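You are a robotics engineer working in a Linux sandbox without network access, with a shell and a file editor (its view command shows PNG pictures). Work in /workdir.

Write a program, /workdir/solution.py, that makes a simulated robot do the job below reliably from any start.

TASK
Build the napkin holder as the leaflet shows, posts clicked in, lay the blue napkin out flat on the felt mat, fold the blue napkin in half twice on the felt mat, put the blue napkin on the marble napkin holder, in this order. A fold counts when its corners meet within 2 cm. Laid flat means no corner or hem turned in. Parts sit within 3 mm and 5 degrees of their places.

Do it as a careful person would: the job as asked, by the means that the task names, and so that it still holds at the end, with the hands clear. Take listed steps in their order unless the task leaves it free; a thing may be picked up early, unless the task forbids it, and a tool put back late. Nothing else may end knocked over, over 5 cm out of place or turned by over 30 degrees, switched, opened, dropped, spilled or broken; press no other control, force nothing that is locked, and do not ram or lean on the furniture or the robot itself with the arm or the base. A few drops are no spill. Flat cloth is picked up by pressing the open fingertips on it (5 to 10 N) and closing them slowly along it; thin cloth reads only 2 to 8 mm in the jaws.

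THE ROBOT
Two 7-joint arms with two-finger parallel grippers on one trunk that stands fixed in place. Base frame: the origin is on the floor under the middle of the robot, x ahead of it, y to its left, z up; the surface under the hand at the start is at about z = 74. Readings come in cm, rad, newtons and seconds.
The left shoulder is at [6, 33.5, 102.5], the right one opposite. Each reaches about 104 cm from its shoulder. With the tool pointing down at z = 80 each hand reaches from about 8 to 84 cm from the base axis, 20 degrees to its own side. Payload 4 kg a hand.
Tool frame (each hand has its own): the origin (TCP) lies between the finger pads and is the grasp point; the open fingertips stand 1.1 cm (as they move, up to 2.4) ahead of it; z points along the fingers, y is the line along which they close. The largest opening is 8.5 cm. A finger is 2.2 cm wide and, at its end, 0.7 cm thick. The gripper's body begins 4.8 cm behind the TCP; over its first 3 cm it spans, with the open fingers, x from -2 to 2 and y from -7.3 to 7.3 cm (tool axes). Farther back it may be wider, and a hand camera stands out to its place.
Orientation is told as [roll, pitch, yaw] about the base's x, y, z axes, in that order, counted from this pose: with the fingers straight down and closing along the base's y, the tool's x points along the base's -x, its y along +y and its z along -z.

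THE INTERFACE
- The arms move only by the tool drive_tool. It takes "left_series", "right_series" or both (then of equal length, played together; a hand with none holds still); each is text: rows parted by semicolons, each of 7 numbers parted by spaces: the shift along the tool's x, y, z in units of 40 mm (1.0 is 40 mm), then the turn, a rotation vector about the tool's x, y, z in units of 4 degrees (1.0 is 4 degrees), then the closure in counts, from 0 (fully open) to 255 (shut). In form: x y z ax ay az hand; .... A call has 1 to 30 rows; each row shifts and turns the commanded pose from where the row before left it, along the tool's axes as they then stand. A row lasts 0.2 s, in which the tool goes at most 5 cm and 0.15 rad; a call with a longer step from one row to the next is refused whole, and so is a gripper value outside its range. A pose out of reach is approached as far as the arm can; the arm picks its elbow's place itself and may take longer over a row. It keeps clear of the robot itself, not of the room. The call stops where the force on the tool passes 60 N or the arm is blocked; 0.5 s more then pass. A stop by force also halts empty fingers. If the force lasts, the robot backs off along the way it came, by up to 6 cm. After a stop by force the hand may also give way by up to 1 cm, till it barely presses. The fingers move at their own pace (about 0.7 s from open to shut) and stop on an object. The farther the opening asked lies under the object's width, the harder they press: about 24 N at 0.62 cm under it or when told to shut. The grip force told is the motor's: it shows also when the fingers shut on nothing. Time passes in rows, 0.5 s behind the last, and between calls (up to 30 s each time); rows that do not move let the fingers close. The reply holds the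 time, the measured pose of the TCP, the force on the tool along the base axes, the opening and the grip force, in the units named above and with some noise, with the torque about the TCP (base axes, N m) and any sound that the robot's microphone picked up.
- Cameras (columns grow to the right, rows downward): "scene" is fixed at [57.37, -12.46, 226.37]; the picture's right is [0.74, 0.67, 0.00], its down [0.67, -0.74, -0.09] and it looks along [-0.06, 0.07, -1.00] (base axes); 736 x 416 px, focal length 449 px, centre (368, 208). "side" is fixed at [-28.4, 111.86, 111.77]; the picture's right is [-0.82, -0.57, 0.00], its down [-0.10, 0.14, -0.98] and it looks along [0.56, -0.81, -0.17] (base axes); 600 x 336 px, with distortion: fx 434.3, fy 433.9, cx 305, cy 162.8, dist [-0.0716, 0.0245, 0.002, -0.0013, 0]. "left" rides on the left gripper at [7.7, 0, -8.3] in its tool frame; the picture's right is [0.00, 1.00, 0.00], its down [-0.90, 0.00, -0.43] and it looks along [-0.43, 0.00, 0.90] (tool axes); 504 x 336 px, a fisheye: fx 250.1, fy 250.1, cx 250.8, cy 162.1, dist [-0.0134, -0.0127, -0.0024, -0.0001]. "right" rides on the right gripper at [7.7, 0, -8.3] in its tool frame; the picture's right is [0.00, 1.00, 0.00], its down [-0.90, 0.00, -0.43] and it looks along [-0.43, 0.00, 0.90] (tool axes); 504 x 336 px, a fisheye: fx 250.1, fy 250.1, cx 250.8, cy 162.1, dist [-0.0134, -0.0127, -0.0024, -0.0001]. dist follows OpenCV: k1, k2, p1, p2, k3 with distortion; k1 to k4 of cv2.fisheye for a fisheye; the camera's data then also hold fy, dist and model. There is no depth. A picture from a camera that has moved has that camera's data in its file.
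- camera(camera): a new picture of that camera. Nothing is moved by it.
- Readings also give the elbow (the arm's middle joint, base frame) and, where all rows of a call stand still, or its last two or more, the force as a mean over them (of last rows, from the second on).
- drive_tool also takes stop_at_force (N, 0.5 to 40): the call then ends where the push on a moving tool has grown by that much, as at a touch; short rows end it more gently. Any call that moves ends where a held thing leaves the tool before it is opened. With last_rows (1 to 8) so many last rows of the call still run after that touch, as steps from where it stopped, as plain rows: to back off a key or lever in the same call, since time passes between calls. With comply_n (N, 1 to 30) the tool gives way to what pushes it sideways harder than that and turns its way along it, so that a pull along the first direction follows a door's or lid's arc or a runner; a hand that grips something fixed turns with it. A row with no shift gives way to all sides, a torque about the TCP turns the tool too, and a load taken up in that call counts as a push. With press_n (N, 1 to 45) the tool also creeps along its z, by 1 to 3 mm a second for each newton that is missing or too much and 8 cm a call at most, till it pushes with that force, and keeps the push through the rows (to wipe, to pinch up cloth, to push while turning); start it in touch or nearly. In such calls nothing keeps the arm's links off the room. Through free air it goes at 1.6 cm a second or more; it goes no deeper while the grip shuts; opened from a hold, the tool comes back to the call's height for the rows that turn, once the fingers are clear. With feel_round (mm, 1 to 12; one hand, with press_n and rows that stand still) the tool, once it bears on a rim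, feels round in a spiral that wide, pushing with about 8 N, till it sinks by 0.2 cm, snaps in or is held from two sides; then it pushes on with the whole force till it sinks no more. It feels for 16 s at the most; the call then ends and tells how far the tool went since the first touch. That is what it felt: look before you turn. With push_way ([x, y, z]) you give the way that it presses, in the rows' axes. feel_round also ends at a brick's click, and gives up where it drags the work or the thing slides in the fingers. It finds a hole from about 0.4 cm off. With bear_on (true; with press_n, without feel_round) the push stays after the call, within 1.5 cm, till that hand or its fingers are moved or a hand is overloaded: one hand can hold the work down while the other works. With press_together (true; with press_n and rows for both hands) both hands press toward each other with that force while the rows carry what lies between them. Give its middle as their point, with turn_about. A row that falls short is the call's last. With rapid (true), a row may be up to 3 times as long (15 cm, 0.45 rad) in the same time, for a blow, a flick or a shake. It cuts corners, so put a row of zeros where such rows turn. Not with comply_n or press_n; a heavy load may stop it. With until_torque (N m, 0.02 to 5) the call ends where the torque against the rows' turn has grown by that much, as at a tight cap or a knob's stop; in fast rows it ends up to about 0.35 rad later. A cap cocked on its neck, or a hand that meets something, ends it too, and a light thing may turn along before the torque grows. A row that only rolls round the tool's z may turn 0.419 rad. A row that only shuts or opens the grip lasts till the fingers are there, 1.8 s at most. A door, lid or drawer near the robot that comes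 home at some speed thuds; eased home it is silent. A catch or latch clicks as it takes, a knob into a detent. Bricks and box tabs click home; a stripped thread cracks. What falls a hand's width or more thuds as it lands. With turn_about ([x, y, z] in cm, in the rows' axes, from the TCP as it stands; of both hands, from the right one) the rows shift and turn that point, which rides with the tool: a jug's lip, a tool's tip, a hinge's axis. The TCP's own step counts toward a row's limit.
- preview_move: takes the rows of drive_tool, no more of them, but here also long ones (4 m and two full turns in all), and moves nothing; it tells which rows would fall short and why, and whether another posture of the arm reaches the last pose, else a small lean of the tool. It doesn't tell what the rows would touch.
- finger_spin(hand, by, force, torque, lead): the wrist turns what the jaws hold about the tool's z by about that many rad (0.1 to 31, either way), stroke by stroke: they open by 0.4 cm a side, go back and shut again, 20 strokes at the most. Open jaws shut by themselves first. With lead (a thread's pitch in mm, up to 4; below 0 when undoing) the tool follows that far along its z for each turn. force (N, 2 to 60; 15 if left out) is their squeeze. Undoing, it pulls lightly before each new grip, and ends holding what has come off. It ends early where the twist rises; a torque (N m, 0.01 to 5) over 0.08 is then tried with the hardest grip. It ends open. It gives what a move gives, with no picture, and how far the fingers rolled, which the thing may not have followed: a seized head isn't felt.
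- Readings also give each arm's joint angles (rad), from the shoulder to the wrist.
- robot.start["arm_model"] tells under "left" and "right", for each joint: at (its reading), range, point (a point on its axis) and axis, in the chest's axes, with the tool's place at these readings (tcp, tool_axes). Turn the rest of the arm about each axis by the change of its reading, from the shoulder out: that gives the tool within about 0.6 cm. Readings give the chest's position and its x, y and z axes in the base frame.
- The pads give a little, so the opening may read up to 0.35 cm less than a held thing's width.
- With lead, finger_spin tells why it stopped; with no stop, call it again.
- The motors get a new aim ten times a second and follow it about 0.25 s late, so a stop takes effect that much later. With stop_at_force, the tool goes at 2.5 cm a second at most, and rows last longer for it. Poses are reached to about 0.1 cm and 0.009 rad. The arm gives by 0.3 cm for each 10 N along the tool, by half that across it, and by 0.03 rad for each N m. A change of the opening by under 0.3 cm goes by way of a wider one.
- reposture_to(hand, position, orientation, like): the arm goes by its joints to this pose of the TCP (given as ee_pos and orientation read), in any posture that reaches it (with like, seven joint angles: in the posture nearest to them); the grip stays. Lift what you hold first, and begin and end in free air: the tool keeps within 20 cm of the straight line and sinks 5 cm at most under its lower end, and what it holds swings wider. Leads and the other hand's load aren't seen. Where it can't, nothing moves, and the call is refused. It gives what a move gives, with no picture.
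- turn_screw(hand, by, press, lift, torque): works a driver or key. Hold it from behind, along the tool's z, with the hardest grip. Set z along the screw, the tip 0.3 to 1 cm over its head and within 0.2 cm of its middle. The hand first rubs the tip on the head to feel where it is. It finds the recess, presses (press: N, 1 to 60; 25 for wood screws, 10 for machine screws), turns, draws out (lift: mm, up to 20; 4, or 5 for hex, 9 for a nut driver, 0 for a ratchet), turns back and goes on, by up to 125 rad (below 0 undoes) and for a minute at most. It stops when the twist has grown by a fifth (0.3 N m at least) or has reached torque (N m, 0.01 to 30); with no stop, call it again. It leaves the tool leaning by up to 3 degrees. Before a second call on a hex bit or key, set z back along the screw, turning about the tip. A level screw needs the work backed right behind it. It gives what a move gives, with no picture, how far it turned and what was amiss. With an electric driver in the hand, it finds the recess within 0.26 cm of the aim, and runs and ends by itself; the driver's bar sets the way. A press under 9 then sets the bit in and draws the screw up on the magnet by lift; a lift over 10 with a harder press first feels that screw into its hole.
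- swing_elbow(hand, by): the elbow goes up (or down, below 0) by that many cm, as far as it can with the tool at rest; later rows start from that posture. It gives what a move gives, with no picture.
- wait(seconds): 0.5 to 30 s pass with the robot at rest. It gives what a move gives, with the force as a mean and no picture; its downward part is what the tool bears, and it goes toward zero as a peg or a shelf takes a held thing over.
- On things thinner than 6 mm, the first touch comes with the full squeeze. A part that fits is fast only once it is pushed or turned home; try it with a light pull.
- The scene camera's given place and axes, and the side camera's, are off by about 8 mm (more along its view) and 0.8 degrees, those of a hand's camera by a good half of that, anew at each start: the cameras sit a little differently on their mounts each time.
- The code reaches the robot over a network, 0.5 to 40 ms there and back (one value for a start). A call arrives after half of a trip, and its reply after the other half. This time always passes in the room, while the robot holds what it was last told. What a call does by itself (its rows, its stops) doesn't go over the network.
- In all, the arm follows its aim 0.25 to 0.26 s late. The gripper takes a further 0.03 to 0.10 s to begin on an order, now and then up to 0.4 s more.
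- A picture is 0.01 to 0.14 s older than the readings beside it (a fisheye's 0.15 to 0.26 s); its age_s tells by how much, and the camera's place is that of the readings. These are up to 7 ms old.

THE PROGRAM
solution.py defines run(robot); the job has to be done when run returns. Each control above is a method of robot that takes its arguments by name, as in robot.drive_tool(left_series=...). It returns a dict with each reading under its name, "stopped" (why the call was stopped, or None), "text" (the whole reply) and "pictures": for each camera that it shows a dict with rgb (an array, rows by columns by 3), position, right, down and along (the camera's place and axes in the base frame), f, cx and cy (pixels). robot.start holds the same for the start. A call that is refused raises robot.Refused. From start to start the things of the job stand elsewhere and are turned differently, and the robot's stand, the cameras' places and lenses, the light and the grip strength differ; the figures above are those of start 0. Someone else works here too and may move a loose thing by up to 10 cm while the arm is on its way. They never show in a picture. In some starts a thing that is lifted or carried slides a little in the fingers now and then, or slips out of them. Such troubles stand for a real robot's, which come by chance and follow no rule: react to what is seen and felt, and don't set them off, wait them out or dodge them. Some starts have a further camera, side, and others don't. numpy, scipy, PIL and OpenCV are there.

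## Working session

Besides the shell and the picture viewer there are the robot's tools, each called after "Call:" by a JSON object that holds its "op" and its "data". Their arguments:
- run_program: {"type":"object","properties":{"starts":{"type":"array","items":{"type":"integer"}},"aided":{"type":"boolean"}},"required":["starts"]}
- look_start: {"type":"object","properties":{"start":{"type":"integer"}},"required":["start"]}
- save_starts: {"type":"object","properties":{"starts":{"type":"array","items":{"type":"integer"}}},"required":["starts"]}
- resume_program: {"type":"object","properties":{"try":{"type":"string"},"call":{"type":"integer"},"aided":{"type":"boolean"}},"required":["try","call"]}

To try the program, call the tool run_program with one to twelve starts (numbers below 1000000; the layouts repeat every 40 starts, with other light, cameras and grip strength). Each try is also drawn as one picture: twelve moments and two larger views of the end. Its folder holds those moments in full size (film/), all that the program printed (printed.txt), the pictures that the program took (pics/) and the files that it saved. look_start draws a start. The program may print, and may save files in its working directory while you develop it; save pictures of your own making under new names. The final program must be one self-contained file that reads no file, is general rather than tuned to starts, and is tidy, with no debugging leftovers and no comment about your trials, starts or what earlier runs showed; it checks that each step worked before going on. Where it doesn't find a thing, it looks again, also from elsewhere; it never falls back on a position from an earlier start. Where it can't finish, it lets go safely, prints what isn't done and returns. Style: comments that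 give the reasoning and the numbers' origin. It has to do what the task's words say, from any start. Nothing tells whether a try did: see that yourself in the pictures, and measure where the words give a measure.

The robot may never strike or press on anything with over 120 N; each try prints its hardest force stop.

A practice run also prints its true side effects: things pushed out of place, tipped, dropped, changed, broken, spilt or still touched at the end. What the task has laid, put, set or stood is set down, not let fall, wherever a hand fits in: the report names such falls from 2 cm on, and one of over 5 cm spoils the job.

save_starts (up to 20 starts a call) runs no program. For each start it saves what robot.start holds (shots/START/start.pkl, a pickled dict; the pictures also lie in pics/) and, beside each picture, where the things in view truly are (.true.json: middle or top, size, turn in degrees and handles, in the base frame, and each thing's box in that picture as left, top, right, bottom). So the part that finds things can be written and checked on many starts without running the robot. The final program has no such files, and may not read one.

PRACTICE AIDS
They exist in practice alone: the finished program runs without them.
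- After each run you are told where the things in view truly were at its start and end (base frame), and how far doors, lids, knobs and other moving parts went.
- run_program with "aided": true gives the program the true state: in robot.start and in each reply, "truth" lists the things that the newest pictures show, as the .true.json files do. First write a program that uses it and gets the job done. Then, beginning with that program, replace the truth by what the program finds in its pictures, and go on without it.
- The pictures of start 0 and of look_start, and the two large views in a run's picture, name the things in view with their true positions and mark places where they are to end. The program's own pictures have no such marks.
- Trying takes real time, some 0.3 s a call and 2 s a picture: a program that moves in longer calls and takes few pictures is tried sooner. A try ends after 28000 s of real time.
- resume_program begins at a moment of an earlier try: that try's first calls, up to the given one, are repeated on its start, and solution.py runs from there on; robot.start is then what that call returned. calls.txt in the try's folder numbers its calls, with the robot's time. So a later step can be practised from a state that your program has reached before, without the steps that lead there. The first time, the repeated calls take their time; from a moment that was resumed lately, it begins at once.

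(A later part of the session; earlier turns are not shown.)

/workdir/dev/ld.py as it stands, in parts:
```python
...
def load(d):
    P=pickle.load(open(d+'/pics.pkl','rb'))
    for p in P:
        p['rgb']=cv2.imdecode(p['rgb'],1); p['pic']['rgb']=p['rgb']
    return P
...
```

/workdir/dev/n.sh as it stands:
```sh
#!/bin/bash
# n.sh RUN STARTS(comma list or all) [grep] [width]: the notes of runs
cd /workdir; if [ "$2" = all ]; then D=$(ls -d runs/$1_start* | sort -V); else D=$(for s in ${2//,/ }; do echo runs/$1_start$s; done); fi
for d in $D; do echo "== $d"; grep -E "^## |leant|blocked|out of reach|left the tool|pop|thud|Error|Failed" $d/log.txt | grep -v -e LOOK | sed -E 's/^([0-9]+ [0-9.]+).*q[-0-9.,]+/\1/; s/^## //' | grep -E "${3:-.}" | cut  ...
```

View /workdir/tmp/h.png

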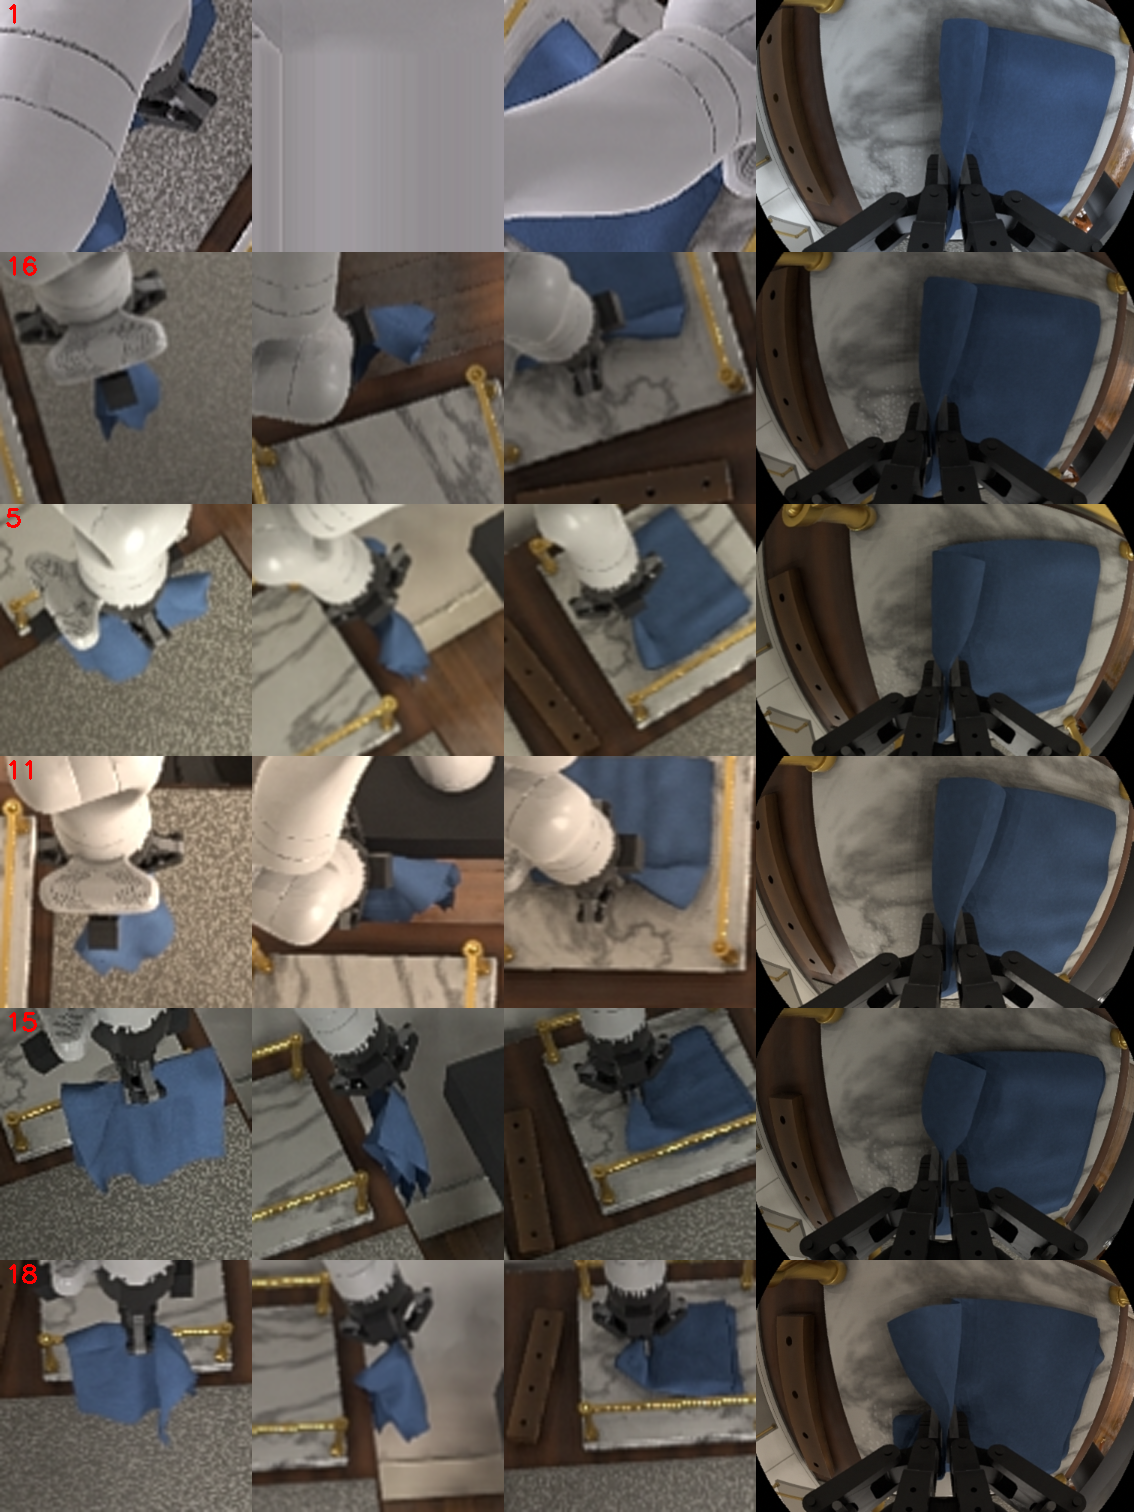

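```bash
cd /workdir; for m in 15 16 17; do echo "--m$m"; head -12 dev/m$m.py | cut -c1-200; done; python - <<'E'
import json,glob,numpy as np
for d in sorted(glob.glob('shots/*'))[:26]:
    f=glob.glob(d+'/pics/*scene.true.json')
    if not f: continue
    T=json.load(open(f[0])); T=T if isinstance(T,list) else T.get('things',T)
    h=[t for t in T if 'holder' in t['name'] and 'marble' in t['name']]
    if not h: print(d,[t['name'] for t in T]); continue
    c=np.array((h[0].get('centre') or h[0].get('top'))[:2])
    print(d[6:],[(t['name'].split()[-1][:4],*np.round(np.array((t.get('centre') or t.get('top'))[:2])-c).astype(int).tolist()) for t in T if 'post' in t['name'] or 'rail' in t['name']])
E
sed -n 1,121p src/40_work.py
```

```text
--m15

DETAIL=1
def main(robot):
    b=restore(robot); f=Folder(b); f.side['right']=0.0
    o=find_napkin([b.look('left')],b.mat.middle,30,MAT_Z+0.3); note('START',gaps_now())
    b.find_base=lambda:b.park("right")
    o=f.second_fold(o); note('AT',robot.n)
--m16

DETAIL=0
def main(robot):
    b=restore(robot); f=Spreader(b); f.side={'left':45*DEG,'right':-45*DEG}; track=f.forward; runs=135*DEG
    f.carry([f.both(track, track.last - BACK, 0.6, f.span(), runs)], speed=6, lean=level)
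    f.unpinch(HANDS, SLIDE, SPREAD)
    b.park('right'); o=f.overview('left',b.mat.place(-4,2)); f.is_flat(o)
--m17

LIMIT=1400; WALL=2450; DETAIL=1
def exp_put(self, outline):
    arms, holder = self.arms, self.bench.holder
    if not self.clamp_back(outline): raise TimeUp()
    start, yaw = self.fingertips("right"), outline.box.yaw
    lifted = [(start + at(outline.box.left * left, up), tool(yaw)) for left, up in ((1, 3.5), (2, 8.5))]
    lifted += [(at(self.mat.place(-3, 3), MAT_Z + 15), tool(yaw)), (at(holder.place(0, 24), 100), tool(holder.yaw))]
    if not self.follow([{"right": tips(*pose)} for pose in lifted], 10, rest=2): raise TimeUp()
    note('STAGE', gaps_now(0))
    order=[[(0,0),(0,1),(1,1),(1,0)],[(1,0),(1,1),(0,1),(0,0)],[(0,1),(0,0),(1,0),(1,1)],[(1,1),(1,0),(0,0),(0,1)]][SEED//2%4]
    for i,(flip,low) in enumerate(order):
0 [('rail', 5, 20), ('rail', 0, 30), ('post', 22, 12), ('post', 21, 7), ('post', 21, 1), ('post', 21, -4), ('bloc', 21, 4)]
1 [('rail', 4, 17), ('rail', -2, 38), ('post', 20, 6), ('post', 20, 0), ('post', 19, -5), ('post', 19, -11), ('bloc', 20, -2)]
10 [('rail', 6, 25), ('rail', -1, 38), ('post', 18, 5), ('post', 18, -1), ('post', 18, -6), ('post', 19, -12), ('bloc', 18, -3)]
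11 [('rail', 9, 20), ('rail', 0, 32), ('post', 20, 8), ('post', 20, 3), ('post', 21, -3), ('post', 21, -8), ('bloc', 21, 0)]
12 [('rail', 9, 26), ('rail', 5, 37), ('post', 18, 13), ('post', 19, 7), ('post', 19, 2), ('post', 20, -4)]
13 [('rail', 10, 31), ('rail', 6, 22), ('post', 19, 12), ('post', 19, 7), ('post', 19, 2), ('post', 20, -4)]
14 [('rail', 6, 29), ('rail', 5, 20), ('post', 22, 13), ('post', 21, 7), ('post', 20, 2), ('post', 20, -4), ('bloc', 21, 5)]
15 [('rail', 2, 21), ('rail', 6, 30), ('post', 22, 13), ('post', 21, 7), ('post', 20, 2), ('post', 20, -4), ('bloc', 21, 5)]
16 [('rail', -2, 24), ('rail', 1, 34), ('post', 20, 6), ('post', 20, 0), ('post', 19, -5), ('post', 18, -10), ('bloc', 19, -2)]
17 [('rail', 1, 24), ('rail', 1, 39), ('post', 17, 8), ('post', 18, 3), ('post', 19, -3), ('post', 20, -8)]
18 [('rail', 9, 22), ('rail', 4, 42), ('post', 21, 9), ('post', 20, 4), ('post', 19, -2), ('post', 18, -7), ('bloc', 19, 1)]
19 [('rail', -10, 33), ('rail', 9, 29), ('post', 22, 12), ('post', 21, 6), ('post', 21, 1), ('post', 20, -5), ('bloc', 21, 4)]
2 [('rail', 3, 18), ('rail', 7, 30), ('post', 18, 6), ('post', 18, 0), ('post', 19, -5), ('post', 20, -11), ('bloc', 19, -2)]
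20 [('rail', -2, 23), ('rail', 2, 34), ('post', 18, 9), ('post', 19, 3), ('post', 20, -2), ('post', 20, -8)]
21 [('rail', 4, 19), ('rail', 8, 28), ('post', 20, 11), ('post', 19, 5), ('post', 19, 0), ('post', 19, -6), ('bloc', 19, 2)]
22 [('rail', 3, 35), ('rail', -1, 23), ('post', 19, 12), ('post', 19, 7), ('post', 19, 1), ('post', 20, -4), ('bloc', 19, 4)]
23 [('rail', 5, 21), ('rail', 2, 39), ('post', 19, 5), ('post', 19, -1), ('post', 18, -6), ('post', 18, -12), ('bloc', 19, -4)]
24 [('rail', -6, 25), ('rail', 4, 40), ('post', 21, 6), ('post', 20, 1), ('post', 20, -5), ('post', 20, -10), ('bloc', 20, -2)]
25 [('rail', 6, 34), ('rail', -1, 23), ('post', 17, 6), ('post', 18, 0), ('post', 18, -5), ('post', 19, -10), ('bloc', 18, -2)]
3 [('rail', -1, 40), ('rail', 3, 29), ('post', 22, 11), ('post', 22, 5), ('post', 22, 0), ('post', 22, -6), ('bloc', 22, 2)]
4 [('rail', 4, 21), ('rail', 4, 30), ('post', 21, 11), ('post', 20, 6), ('post', 19, 1), ('post', 18, -5), ('bloc', 20, 3)]
5 [('rail', 8, 20), ('rail', -1, 31), ('post', 20, 10), ('post', 21, 4), ('post', 21, -1), ('post', 22, -7), ('bloc', 21, 2)]
6 [('rail', 0, 21), ('rail', -1, 35), ('post', 22, 9), ('post', 22, 3), ('post', 22, -2), ('post', 22, -8), ('bloc', 22, 1)]
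7 [('rail', -1, 23), ('rail', 9, 31), ('post', 18, 11), ('post', 18, 6), ('post', 18, 0), ('post', 18, -5)]
8 [('rail', 4, 38), ('rail', 8, 23), ('post', 19, 6), ('post', 19, 0), ('post', 19, -5), ('post', 18, -10), ('bloc', 19, -2)]
9 [('rail', 0, 22), ('rail', -2, 33), ('post', 19, 12), ('post', 19, 7), ('post', 20, 1), ('post', 20, -4)]

# ---------------------------------------------------------------------------------------------
# Looking
# ---------------------------------------------------------------------------------------------

SIDE = {"left": 1, "right": -1}
PARKED = {"left": np.array([38.0, 44.0, 106.0]), "right": np.array([30.0, -34.0, 104.0])}
SWIVEL = {"left": 0.0, "right": 0.25}  # the third joint with the elbow up; the right one keeps off the wall
SIGHT = unit([-0.27, 0.0, 0.96])  # in the tool's axes: the middle of what the fingers leave free


class Bench:
    """The arms and their cameras, and what is known of the table."""

    def __init__(self, robot):
        self.robot, self.arms = robot, Arms(robot)
        self.mount = {hand: np.zeros(6) for hand in HANDS}
        self.balance = {hand: np.ones(3) for hand in HANDS}
        self.mat = self.holder = None

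    def look(self, hand):
        """A picture with the arm at rest; it is up to 0.26 s old and the arm as much behind its aim."""
        self.arms.wait(0.5)
        note('LOOK', sys._getframe(1).f_code.co_name.replace('look_at', sys._getframe(2).f_code.co_name), self.robot.n + 1)  # DEV
        picture = self.robot.camera(camera=hand)["pictures"][hand]
        return View(picture, self.arms.pose(hand), self.arms.opening(hand), self.mount[hand], self.balance[hand])

    def trouble(self, hand, position, axes):
        """The arm's strain, plus how far its wrist would come into the strip before the wall."""
        wrist = position - HAND_LENGTH * axes[:, 2]
        limit = self.mat.middle[1] - 46 if self.mat else -40
        return strain(hand, position, axes) + 3 * max(0, limit - wrist[1])

    def look_at(self, hand, point, z, side, lean=0.0, grip=None):
        """Look at a point with the TCP at the height z, leaning more where the arm's range asks for it."""
        poses = []
        for away, extra in itertools.product((0, 15, 30), (0, 10, -10, 20, -20, 30)):
            axes = tilt(tool(side, lean + extra * DEG), way(outward(hand, point)), away * DEG)
            camera, sight = axes @ CAMERA_IN_TOOL, axes @ SIGHT
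            poses.append((at(point - camera - sight * (point[2] - z - camera[2]) / sight[2], z), axes))
        self.arms.go(hand, *min(poses, key=lambda pose: self.trouble(hand, *pose)), grip)
        return self.look(hand)

    def above(self, hand, z):
        """The place over the hand at a height, drawn toward the shoulder where the arm is too short for it."""
        position, axes = self.arms.aim[hand]
        short = max(0.0, arm_shape(hand, at(position, z), axes)[0] - 71)
        return at(position[:2] - way(outward(hand, position)) * short * 1.2, z)

    def rise(self, hand, z):
        if self.arms.aim[hand][0][2] < z - 0.1:
            self.arms.go(hand, self.above(hand, z), speed=15)

    def park(self, hand):
        """Take a hand out of the way. Moves near the shoulder let the elbow wander, so it is set up again."""
        self.rise(hand, 92)
        self.arms.straighten(hand, SWIVEL[hand], 0.5)
        self.arms.go(hand, PARKED[hand], tool(0), 0)

    def get_ready(self):
        """Bring both arms into the elbow-up posture that the moves are planned for."""
        arms = self.arms
        homes = {"left": np.array([45.0, 24.0, 106.0]), "right": np.array([45.0, -14.0, 106.0])}
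        arms.move({hand: (home, turn(UP * (outward(hand, home) - outward(hand, arms.position(hand))))
                          @ arms.pose(hand)[1], 0) for hand, home in homes.items()})
        arms.move({hand: (home, tool(0, 20 * DEG)) for hand, home in homes.items()})
        for hand in HANDS:
            arms.straighten(hand, SWIVEL[hand])
        self.park("left")

    def survey(self):
        """Find the mat, true the right camera on it, and find the mat again and the marble base."""
        for x, y, z in ((54, -5, 114), (60, -15, 112), (48, 5, 112), (54, -5, 100)):
            view = self.look_at("right", at((x, y), MAT_Z), z, 0, 10 * DEG)
            self.mat = find_mat(view.rebalanced(felt_balance([view], (x, y))))
            if self.mat:
                break
        else:
            raise Failed("the felt mat was not found")
        self.true_camera("right")
        view = self.look_at("right", at(self.mat.place(3, 0), MAT_Z), 117, self.mat.yaw, 20 * DEG)
        self.mat = find_mat(view) or self.mat
        note('MAT', self.mat.middle, self.mat.yaw / DEG, truth('felt mat', 'top'))  # DEV
        self.find_base()

    def true_camera(self, hand):
        for shift in ((0, 0), (-5, 4), (-5, -4)):
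            middle = at(self.mat.place(*shift), MAT_Z)
            views = [self.look_at(hand, middle, z, -SIDE[hand] * side * DEG, lean * DEG)
                     for side, z, lean in ((-60, 96, 0), (0, 86, 20), (70, 86, 0), (140, 92, 10))]
            self.balance[hand] = felt_balance(views, middle)
            self.mount[hand], misfit = calibrate([view.rebalanced(self.balance[hand]) for view in views], middle)
            note('CAL', hand, self.mount[hand][:3], self.mount[hand][3:] / DEG, misfit * 100)  # DEV
            self.robot.keep[hand] = (self.mount[hand], self.balance[hand])  # DEV
            if misfit < 0.04:
                return

    def find_base(self):
        """Look for the marble base where it was last seen, then beside the mat.

        Once the rails are on, they hide the sockets and show the place themselves.
        """
        places = [self.holder.middle] if self.holder else []
        places += [self.mat.place(0, -33), self.mat.place(-8, -40), self.mat.place(6, -25), self.mat.place(0, 0)]
        self.rise("right", 92)
        holding = self.arms.grip["right"] == 255 and self.arms.opening("right") > 0.5
        for place in places:
            view = self.look_at("right", at(place, MARBLE_Z), 104, 0, 10 * DEG, 255 if holding else 0)
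            holder = find_railed_holder(view, place) or find_holder(view)
            if holder:
                self.holder = holder
                note('HOLDER', holder.middle, holder.yaw / DEG, truth('marble napkin holder', 'top'))  # DEV
                return
        raise Failed("the marble base was not found")

    def floor(self, xy):
        """The height of what a thing at this place lies on."""
        if np.all(np.abs(self.holder.local(xy)) < MARBLE_HALF):
            return MARBLE_Z
        return MAT_Z if np.all(np.abs(self.mat.local(xy)) < MAT_HALF) else TABLE_Z
```

```bash
cd /workdir; grep -n "GRIP" runs/086_start0/log.txt | head -5; awk '/## GRIP/{c++} c==1' runs/086_start0/log.txt | head -24 | cut -c1-230; sed -n 1,162p src/50_holder.py
```

```text
77:## GRIP (0, 0, 0) 0.00
278:## GRIP (0, 0, 0) 0.00
## GRIP (0, 0, 0) 0.00
57 79.7 (72) drive  | R [51.0, -36.37, 86.87] [0.1, -0.2, 41.0] F[0.0, 0.0, 0.2] o2.63/0 e-26,138 q0.6,-0.4,0.9,-2.0 
58 83.0 (74) drive {'stop_at_force': 3} | R [50.96, -36.46, 79.84] [0.2, -0.2, 41.0] F[-0.1, 0.4, -0.1] o2.63/0 e-27,135 q0.5,-0.5,0.7,-1.9 
59 83.8 (74) drive  | R [50.98, -36.46, 79.87] [0.1, -0.2, 41.0] F[0.7, 0.1, -0.5] o2.63/0 e-27,135 q0.5,-0.5,0.7,-1.9 
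60 85.7 (75) drive {'stop_at_force': 3} | R [51.03, -36.49, 77.98] [0.1, -0.2, 41.0] F[-1.2, -0.7, 0.9] o2.63/0 e-27,133 q0.5,-0.5,0.7,-1.9 stopped in row 7 (right hand): FORCE
61 86.4 (76) drive  | R [51.03, -36.47, 78.09] [0.1, -0.2, 41.0] F[0.0, -0.7, 0.3] o2.63/0 e-26,134 q0.5,-0.5,0.7,-1.9 
62 87.7 (77) drive  | R [51.03, -36.46, 78.1] [0.1, -0.2, 41.0] F[-0.4, 0.5, 0.3] o1.31/24 e-26,134 q0.5,-0.5,0.7,-1.9 
63 88.5 (78) drive {'stop_at_force': 8} | R [50.96, -36.45, 78.63] [0.1, -0.2, 41.0] F[0.0, 0.0, 0.0] o1.31/23 e-27,134 q0.5,-0.5,0.7,-1.9 
64 90.2 (80) drive {'stop_at_force': 8} | R [48.51, -35.1, 78.63] [0.1, -0.2, 41.0] F[0.8, -0.1, -0.3] o1.29/24 e-26,135 q0.5,-0.5,0.7,-1.9 
65 96.5 (86) drive  | R [48.5, -35.14, 78.64] [0.0, -0.1, -89.8] F[0.3, 0.6, -0.7] o1.29/24 e-46,134 q-0.6,0.6,0.7,1.1 
66 97.3 (87) drive {'stop_at_force': 2.5} | R [48.5, -35.15, 78.64] [0.0, -0.2, -89.9] F[-0.3, -0.5, 0.5] o1.29/24 e-46,134 q-0.6,0.6,0.7,1.1 stopped in row 2 (right hand): FORCE
67 98.1 (88) drive  | R [48.5, -35.15, 78.64] [0.0, -0.2, -89.9] F[0.1, 0.7, 0.7] o1.29/24 e-46,134 q-0.6,0.6,0.7,1.1 
68 99.2 (89) drive  | R [48.5, -35.15, 78.64] [0.0, -0.2, -89.9] F[0.1, 0.4, -1.1] o2.98/0 e-46,134 q-0.6,0.6,0.7,1.1 
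69 100.7 (90) drive  | R [48.43, -35.13, 89.98] [0.0, -0.2, -89.9] F[-0.6, -0.9, 1.1] o2.98/0 e-45,139 q-0.7,0.4,1.0,1.2 
70 106.3 (93) drive  | R [48.31, -26.84, 87.51] [0.0, 29.8, 90.9] F[0.1, -0.6, -0.5] o3.99/0 e-18,136 q0.3,0.4,1.0,-2.2 
71 107.3 (94) wait {'seconds': 0.5} | L [37.95, 43.92, 105.87] [0.1, 0.0, -180.0] F[0.2, 0.7, 0.3] o8.51/0 e35,145 q0.0,-0.0,1.3,0.3 | R [48.31, -26.84, 87.52] [0.0, 29.8, 90.9] F[-0.6, -0.2, 0.0] o3.99/0 e-18,136 q0.3,0.4,1.0,-2.
## LOOK look_closely 72
72 pic#13 right ([[44.2, 41.0, 74.7], [50.4, 28.2, 74.6], [50.4, 40.1, 80.2], [48.5, 51.8, 74.1]], 0.2)
## CLOSE [(0.89, [48.14, -35.39], 90)] T[48.2, -35.3, 76.3]
73 108.7 (96) drive  | R [48.09, -32.77, 87.01] [-0.1, 44.7, 90.7] F[-0.4, 0.7, -0.1] o3.01/0 e-14,133 q0.4,0.5,1.1,-2.3 
74 112.0 (98) drive {'stop_at_force': 3} | R [48.06, -32.74, 80.1] [-0.1, 44.8, 90.6] F[0.6, -0.3, -0.9] o3.01/0 e-11,128 q0.4,0.5,0.9,-2.4 
75 112.7 (99) drive  | R [48.06, -32.73, 80.11] [-0.2, 44.7, 90.6] F[-0.2, -0.4, -0.1] o3.01/0 e-11,129 q0.4,0.5,0.9,-2.4 
76 113.5 (99) drive  | R [48.15, -32.66, 79.97] [0.4, 45.0, 90.5] F[0.0, -0.7, 0.5] o3.01/0 e-11,128 q0.4,0.5,0.9,-2.4 
77 114.2 (100) drive  | R [48.08, -32.74, 80.1] [0.3, 45.0, 90.5] F[-0.3, 0.5, 0.0] o3.01/0 e-11,128 q0.4,0.5,0.9,-2.4 

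# ---------------------------------------------------------------------------------------------
# Building the holder, with the right hand. Parts are carried low, so one that slips stays close.
# ---------------------------------------------------------------------------------------------

# Each socket (ahead, left), the camera's side for a look at it, and its side while the post goes in.
# In this order the camera never comes down on a seated post; the wall and the leaflet stay clear.
SOCKETS = (((-1, -1), -55 * DEG, 60 * DEG), ((-1, 1), 60 * DEG, 60 * DEG),
           ((1, 1), 125 * DEG, 125 * DEG), ((1, -1), 35 * DEG, 125 * DEG))
POST_LEAN = -15 * DEG  # lets the camera see the post's foot past the fingertips
FOOT_Z = SOCKET_Z + 2.0  # a carried post clears the block even after it has slid down in the jaws
OVER_POSTS_Z = POST_SEATED_Z + POST_HALF + 1.2
RAIL_GRIP_OFF = 3.2  # so far from its middle, the far eye is right under the camera
HAND = "right"


def below_tcp(axes, opening=0.0):
    """From the TCP down to the fingers' lowest corner; they are 2.2 cm wide."""
    return -tip_ahead(opening) * axes[2, 2] + 1.1 * abs(axes[2, 0])


def clash(position, axes, opening, obstacles):
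    """How deep the hand at a pose reaches into obstacles, which are given as (x, y, z, radius)."""
    x, y, z = ((obstacles[:, :3] - position) @ axes).T
    behind = tip_ahead(opening) - z
    wide = np.interp(behind, (0, 2, 3.3, 6), (opening / 2 + 0.8, opening / 2 + 1.7, opening / 2 + 3, 7.3))
    thick = np.interp(behind, (3, 3.5, 10, 10.5), (1.1, 2, 2, 4))
    return max(0.0, (np.min([wide - abs(y), thick - abs(x), behind], axis=0) + obstacles[:, 3]).max())


class Fitter:
    """What the work with posts and with rails has in common."""

    def __init__(self, bench):
        self.bench, self.arms = bench, bench.arms

    def holds(self, least):
        return least < self.arms.opening(HAND) < least + 1.1

    def touch_down(self, xy, floor, axes, opening):
        """Sink till the fingertips touch something at a place, or are just under `floor`. Returns their height."""
        arms = self.arms
        xy, below = xy - tip_ahead(opening) * axes[:2, 2], below_tcp(axes, opening)
        arms.go(HAND, at(xy, max(floor + 2.5, OVER_POSTS_Z) + below), axes, grip_for(opening), speed=12)
        if arms.go(HAND, at(xy, floor + 2.0 + below), speed=2.5, stop_at_force=3):
            arms.settle(HAND, at(xy, floor + 2.0 + below), axes)
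            arms.shift(HAND, -UP * 2.6, speed=2, stop_at_force=3)
        return arms.position(HAND)[2] - below

    def shut(self, room=0.12):
        """Take the fingertips off what they stand on and close them."""
        self.arms.shift(HAND, UP * room)
        self.arms.go(HAND, grip=255, rest=1)

    def release(self, rise_to=90):
        self.arms.go(HAND, grip=grip_for(3.0 if self.arms.opening(HAND) < 3 else 8.5), rest=1)
        self.bench.rise(HAND, rise_to)

    def set_down(self):
        """Lower what the hand holds till it bears, and let go."""
        if self.arms.opening(HAND) > 0.5:
            self.arms.shift(HAND, -UP * 12, speed=2, stop_at_force=2.5)
            self.arms.shift(HAND, UP * 1.2 * abs(self.arms.aim[HAND][1][2, 1]))  # room for a lower finger to open
        self.release()


class PostFitter(Fitter):
    """A held post is described by its middle and its axis, from foot to head, in the tool's axes."""

    def __init__(self, bench):
        super().__init__(bench)
        self.seated, self.in_block, self.missed, self.stray = [], [], [], False

    def fit_all(self):
        for corner, look_side, side in SOCKETS:
            if not any(self.fit(np.array(corner), look_side, side) for _ in range(12)):
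                raise Failed("a post is not clicked in")

    def two_views(self, point, z):
        bench = self.bench
        bench.rise(HAND, 90)
        return [bench.look_at(HAND, point + at(bench.holder.left * y, 0), z, bench.holder.yaw, 10 * DEG, 0)
                for y in (6, -1)]

    def obstacles(self):
        """The marble's edge, the sockets and the standing posts."""
        holder = self.bench.holder
        posts = self.in_block + [holder.place(*corner * SOCKET_OFF) for corner in self.seated]
        return np.array(
            [(*holder.place(*(side + left_of(side) * s) * MARBLE_HALF), MARBLE_Z - 0.1, 0)
             for side in CIRCLE[::4] for s in np.linspace(-1, 1, 27)]
            + [(*holder.place(*np.array(corner) * SOCKET_OFF), SOCKET_Z - 0.8, 1.0) for corner, _, _ in SOCKETS]
            + [(*xy, z, 0.9) for xy in posts for z in np.arange(75.0, 83.0, 1.5)])

    def take_from_block(self):
        """Take the leftmost post out of the block."""
        holder = self.bench.holder
        for ahead, left, z in ((19, 0, 95), (17, 8, 102)):
            block = at(holder.place(ahead, left), 81)
            posts = [xy for xy in find_standing_posts(self.two_views(block, z), block[:2], 22, POST_IN_BLOCK_Z)
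                     if np.abs(holder.local(xy)).max() > MARBLE_HALF + 1]
            note('POSTS', len(posts), truth('brass post'))  # DEV
            for xy in sorted(posts, key=lambda xy: -holder.local(xy)[1]):
                self.in_block = [other for other in posts if other is not xy]
                held = self.take_standing(xy, POST_IN_BLOCK_Z, 125 * DEG)
                if held:
                    return held
        return None

    def take_standing(self, xy, z, side):
        """Lift a post that stands with its middle at the height z."""
        bench, arms = self.bench, self.arms
        axes = tool(bench.holder.yaw + side, POST_LEAN)
        arms.go(HAND, at(xy, 90), axes, grip_for(3.0))
        arms.go(HAND, at(xy, z + 7.2))
        close = find_standing_posts([bench.look(HAND)], xy, 2.0, z)
        note('CLOSE', np.array(close), truth('brass post', near=xy))  # DEV
        if close:
            arms.settle(HAND, at(close[0], z + 6.7), axes)
            if arms.shift(HAND, -UP * 6.25, speed=5):
                middle = axes.T @ (at(close[0], z) - arms.position(HAND))
                arms.go(HAND, grip=255, rest=1)
                if self.holds(0.9) and arms.shift(HAND, UP * (FOOT_Z + POST_HALF - z), speed=2.5, stop_at_force=12):
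                    return middle * (1, 0, 1), axes.T @ UP
        self.release()
        return None

    def take_stray(self, side):
        """Search the table for a post that has slipped out of the hand, and take it up."""
        bench, holder = self.bench, self.bench.holder
        for ahead, left in ((0, 0), (-9, -4), (14, 0), (-4, 22), (10, 28)):
            place = holder.place(ahead, left)
            views = self.two_views(at(place, MARBLE_Z), 100)
            lying = [(score, post) for z in (MARBLE_Z, TABLE_Z) for score, post in find_lying_posts(views, place, 24, z)
                     if abs(bench.floor(post.middle) - z) < 0.8 and len(self.misses(post.middle)) < 4]
            note('LYING', [(round(s, 2), p.middle.round(1).tolist(), round(p.yaw / DEG)) for s, p in lying], truth('brass post'))  # DEV
            if lying:
                post = max(lying, key=lambda found: found[0] - 0.1 * len(self.misses(found[1].middle)))[1]
                ahead, left = holder.local(post.middle)
                if max(abs(ahead), abs(left)) > 5 or abs(wrap(post.yaw - holder.yaw - math.pi / 2)) > 35 * DEG:
                    post = self.move_to_middle(post)
                return post and self.stand_up(post)
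            known = self.in_block + [holder.place(*corner * SOCKET_OFF) for corner in self.seated]
            for z in (MARBLE_Z, TABLE_Z):
                for xy in find_standing_posts(views, place, 24, z + POST_HALF):
                    if bench.floor(xy) == z and all(norm(xy - other) > 2 for other in known) and len(self.misses(xy)) < 2:
                        self.missed.append((xy, False))
                        return self.take_standing(xy, z + POST_HALF, side)
        self.stray = False
        return None

    def misses(self, xy):
        """The earlier grips at this place: whether each was by the post's ends."""
        return [by_ends for place, by_ends in self.missed if norm(place - xy) < 1.5]

    def look_closely(self, post, side, lean):
        floor = self.bench.floor(post.middle)
        view = self.bench.look_at(HAND, at(post.middle, floor), 87.5, side, lean, grip_for(4.0))
        close = find_lying_posts([view], post.middle, 3.0, floor)
        note('CLOSE', [(round(s, 2), p.middle.round(2).tolist(), round(p.yaw / DEG)) for s, p in close], truth('brass post', near=post.middle))  # DEV
        return max(close, key=lambda found: found[0])[1] if close else None
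```

```bash
cd /workdir; dev/n.sh 086 all 'FOLDED' 95 | cut -c1-70; cat dev/m17.py | tail -32 | cut -c1-220; sed -n 1,58p src/20_motion.py
```

```text
== runs/086_start0
== runs/086_start1
FOLDED? 337 [18.62, 36.83] 0.99 1.65 0 T[[47.2, -19.8, 74.7], [47.3, -
FOLDED? 384 [18.75, 18.9] 1.02 0.84 0 T[[47.7, 17.0, 74.8], [48.1, 16.
FOLDED? 424 [18.6, 18.3] 1.00 0.70 0 T[[48.9, -31.6, 75.8], [49.0, -31
== runs/086_start2
FOLDED? 415 [18.42, 36.79] 0.97 1.55 0 T[[48.0, 16.2, 74.6], [48.1, -2
FOLDED? 459 [18.61, 18.27] 0.99 0.40 0 T[[47.9, 15.8, 74.6], [47.6, 14
FOLDED? 500 [18.69, 18.5] 1.02 0.44 0 T[[49.1, -31.7, 75.9], [49.0, -3
== runs/086_start3
FOLDED? 430 [18.67, 36.77] 1.00 1.53 0 T[[43.2, -14.9, 74.6], [43.3, -
FOLDED? 472 [19.28, 19.03] 1.04 1.20 0 T[[43.3, 22.0, 74.9], [42.4, 21
FOLDED? 511 [18.42, 19.33] 1.00 1.28 0 T[[34.5, -28.0, 75.7], [34.6, -
== runs/086_start5
FOLDED? 373 [18.58, 36.9] 0.99 1.72 0 T[[43.7, -20.1, 75.0], [43.2, 16
FOLDED? 415 [18.81, 18.42] 1.00 0.40 0 T[[42.9, 16.0, 74.7], [43.0, 16
FOLDED? 453 [18.61, 18.41] 1.00 0.61 0 T[[45.7, -32.4, 75.8], [45.2, -
== runs/086_start7
== runs/086_start11
FOLDED? 535 [18.35, 37.15] 0.98 1.67 0 T[[43.3, -20.6, 74.7], [43.3, -
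FOLDED? 577 [18.74, 18.44] 1.01 0.41 0 T[[42.6, 16.1, 75.0], [42.9, 15
FOLDED? 616 [18.62, 18.64] 1.00 1.27 0 T[[34.0, -31.1, 75.7], [34.2, -
== runs/086_start12
FOLDED? 462 [18.39, 37.14] 0.97 1.60 0 T[[47.5, 11.4, 74.6], [51.5, -2
FOLDED? 505 [18.66, 18.63] 1.00 0.71 0 T[[47.5, 11.3, 74.6], [48.2, 11
FOLDED? 546 [19.52, 16.4] 0.89 0.80 0 T[[48.7, -37.4, 75.9], [48.5, -3
== runs/086_start15
FOLDED? 416 [18.59, 36.97] 0.99 1.59 0 T[[43.8, -19.9, 74.6], [43.8, -
FOLDED? 460 [18.87, 19.62] 1.04 0.80 0 T[[43.7, 18.9, 75.0], [43.2, 17
FOLDED? 499 [19.33, 18.01] 0.98 1.21 0 T[[36.8, -31.7, 75.7], [38.6, -
== runs/086_start16
FOLDED? 470 [18.6, 37.05] 0.99 1.68 0 T[[43.2, 16.7, 75.0], [43.1, 16.
FOLDED? 513 [19.11, 18.87] 1.03 1.22 0 T[[43.1, 16.4, 74.6], [43.1, 16
FOLDED? 551 [18.75, 18.3] 1.01 0.56 0 T[[44.1, -30.8, 75.9], [44.0, -3
== runs/086_start18
FOLDED? 473 [18.52, 37.06] 1.00 1.72 0 T[[44.3, 11.5, 74.7], [42.9, -2
FOLDED? 515 [18.71, 18.65] 1.01 0.60 0 T[[44.3, 11.7, 74.6], [44.0, 13
FOLDED? 555 [19.19, 17.53] 0.84 2.14 0 T[[47.5, -36.3, 76.7], [47.3, -
== runs/086_start22
FOLDED? 464 [18.6, 37.45] 1.01 1.80 0 T[[43.5, 16.4, 74.6], [43.3, 16.
FOLDED? 508 [18.75, 18.54] 1.02 0.45 0 T[[43.5, 16.3, 74.6], [43.4, 16
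FOLDED? 547 [17.97, 18.36] 0.90 1.94 236 T[[39.7, -31.0, 75.7], [39.2,
FOLDED? 700 [18.34, 37.95] 0.99 2.10 0 T[[44.0, -20.3, 75.2], [43.8, -
    order=[[(0,0),(0,1),(1,1),(1,0)],[(1,0),(1,1),(0,1),(0,0)],[(0,1),(0,0),(1,0),(1,1)],[(1,1),(1,0),(0,0),(0,1)]][SEED//2%4]
    for i,(flip,low) in enumerate(order):
        sg=-1 if flip else 1
        axes = tool(holder.yaw + sg*math.pi / 2)
        def over(ahead, z, lean=0.0): return at(holder.place(ahead, 0.7*sg), z), tilt(axes, -holder.ahead, lean * DEG)
        first=[over(-8,102), over(-22, 100, 25), over(-22, 80 if low else 86.5, 25)]
        second=[over(-16,79,15),over(-10,78.5,5),over(3.8, MARBLE_Z + 1)] if low else [over(-13, 86.5, 10), over(-8, 86), over(-2, 82), over(3.8, MARBLE_Z + 1)]
        if not self.follow([{"right": tips(*pose)} for pose in first], 18, rest=2): raise TimeUp()
        note('HANG',flip,low,gaps_now(0))
        if not self.follow([{"right": tips(*pose)} for pose in second], 7, rest=2): raise TimeUp()
        SPY.camera(camera='right')
        note('VAR',flip,low,i,self.bench.robot.n,self.fingertips('right'),gaps_now(0))
        if i<3:
            if not self.follow([{"right": tips(*pose)} for pose in (over(-1,86),over(-4,102))], 18): raise TimeUp()
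    position = arms.aim["right"][0]
    arms.play({"right": [(position + at(holder.ahead * ahead, up), tilt(axes, -holder.ahead, lean * DEG), grip_for(opening))
                         for ahead, up, lean, opening in ((0.5, 0.2, 7, 1.2), (1.2, 0.5, 14, 1.8), (1.8, 1.4, 15, 2), (2.6, 2.7, 15, 2),
                                                          (3.6, 4, 15, 2), (4.8, 5, 15, 2), (6, 6, 15, 2), (7, 7.5, 15, 2))]}, lambda: True)
    del self.side["right"]
    outline = self.on_holder(); self.is_folded(outline, (HALF, HALF)); raise TimeUp()
Folder.put_on_holder=exp_put
_sf=Folder.second_fold
def sf(self,o):
    r=_sf(self,o)
    if not r: raise TimeUp()
    return r
Folder.second_fold=sf
def main(robot):
    global SEED,HEM_FLAP
    SEED=int(round(robot.start['left_ee_pos'][0]*100+robot.start['right_ee_pos'][1]*100))%8
    HEM_FLAP=(3.4,4.8)[SEED%2]; note('SEED',SEED,HEM_FLAP)
    real_run(robot); note('END',robot.n)

# ---------------------------------------------------------------------------------------------
# Motion
# ---------------------------------------------------------------------------------------------

FINGERS_DOWN = np.diag([-1.0, 1.0, -1.0])
SHOULDER = {"left": np.array([6.0, 33.5, 102.5]), "right": np.array([6.0, -33.5, 102.5])}
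UPPER_ARM, FOREARM, HAND_LENGTH = 42.1, 31.5, 31.0  # from the joint points of arm_model
ROW_SHIFT, ROW_TURN = 4.8, 0.145  # a little under what a row may do
GIVE = np.array([0.015, 0.015, 0.03])  # cm for each N along the tool's axes


def tool(side, lean=0.0, toward=None):
    """Tool axes with the fingers down and the camera on the side that has the heading `side`.

    The fingers then lean by `lean` toward the heading `toward`. By default that is the camera's
    side, which keeps the closing line level.
    """
    axes = turn(UP * (side - math.pi)) @ FINGERS_DOWN
    return turn(-at(left_of(way(side if toward is None else toward)), 0) * lean) @ axes


def elbow_and_wrist(hand, position, axes):
    """Where they are for a pose of the tool, with the elbow up."""
    wrist = position - HAND_LENGTH * axes[:, 2]
    along, span = unit(wrist - SHOULDER[hand]), min(norm(wrist - SHOULDER[hand]), UPPER_ARM + FOREARM - 0.1)
    foot = (UPPER_ARM ** 2 - FOREARM ** 2 + span ** 2) / (2 * span)
    height = math.sqrt(max(UPPER_ARM ** 2 - foot ** 2, 0))
    return SHOULDER[hand] + along * foot + unit(UP - along * along[2]) * height, wrist


def arm_shape(hand, position, axes):
    """Shoulder-to-wrist distance, wrist bend and wrist twist.

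    The twist is 0 with the camera opposite the elbow; the last joint ends at +-175 degrees of it.
    """
    elbow, wrist = elbow_and_wrist(hand, position, axes)
    forearm = axes.T @ unit(wrist - elbow)
    return norm(wrist - SHOULDER[hand]), math.acos(np.clip(forearm[2], -1, 1)), math.atan2(forearm[1], forearm[0])


def crowding(poses):
    """By how much the middle lines of the forearms and hands come nearer than 20 cm; at 12 they balk."""
    lines = []
    for hand, (position, axes) in poses.items():
        elbow, wrist = elbow_and_wrist(hand, position, axes)
        lines.append(np.r_[np.linspace(elbow, wrist, 8), np.linspace(wrist, position, 8)])
    return max(0.0, 20 - np.linalg.norm(lines[0][:, None] - lines[1], axis=2).min())


def strain(hand, position, axes):
    """How far a pose lies outside the range in which the arm moves freely; 0 inside it."""
    stretch, bend, twist = arm_shape(hand, position, axes)
    return (max(0, stretch - 70.0) + max(0, 29.0 - stretch)
            + max(0, bend - 106 * DEG) * 20 + max(0, 20 * DEG - bend) * 20
            + max(0, abs(twist) - 155 * DEG) * 20)
```

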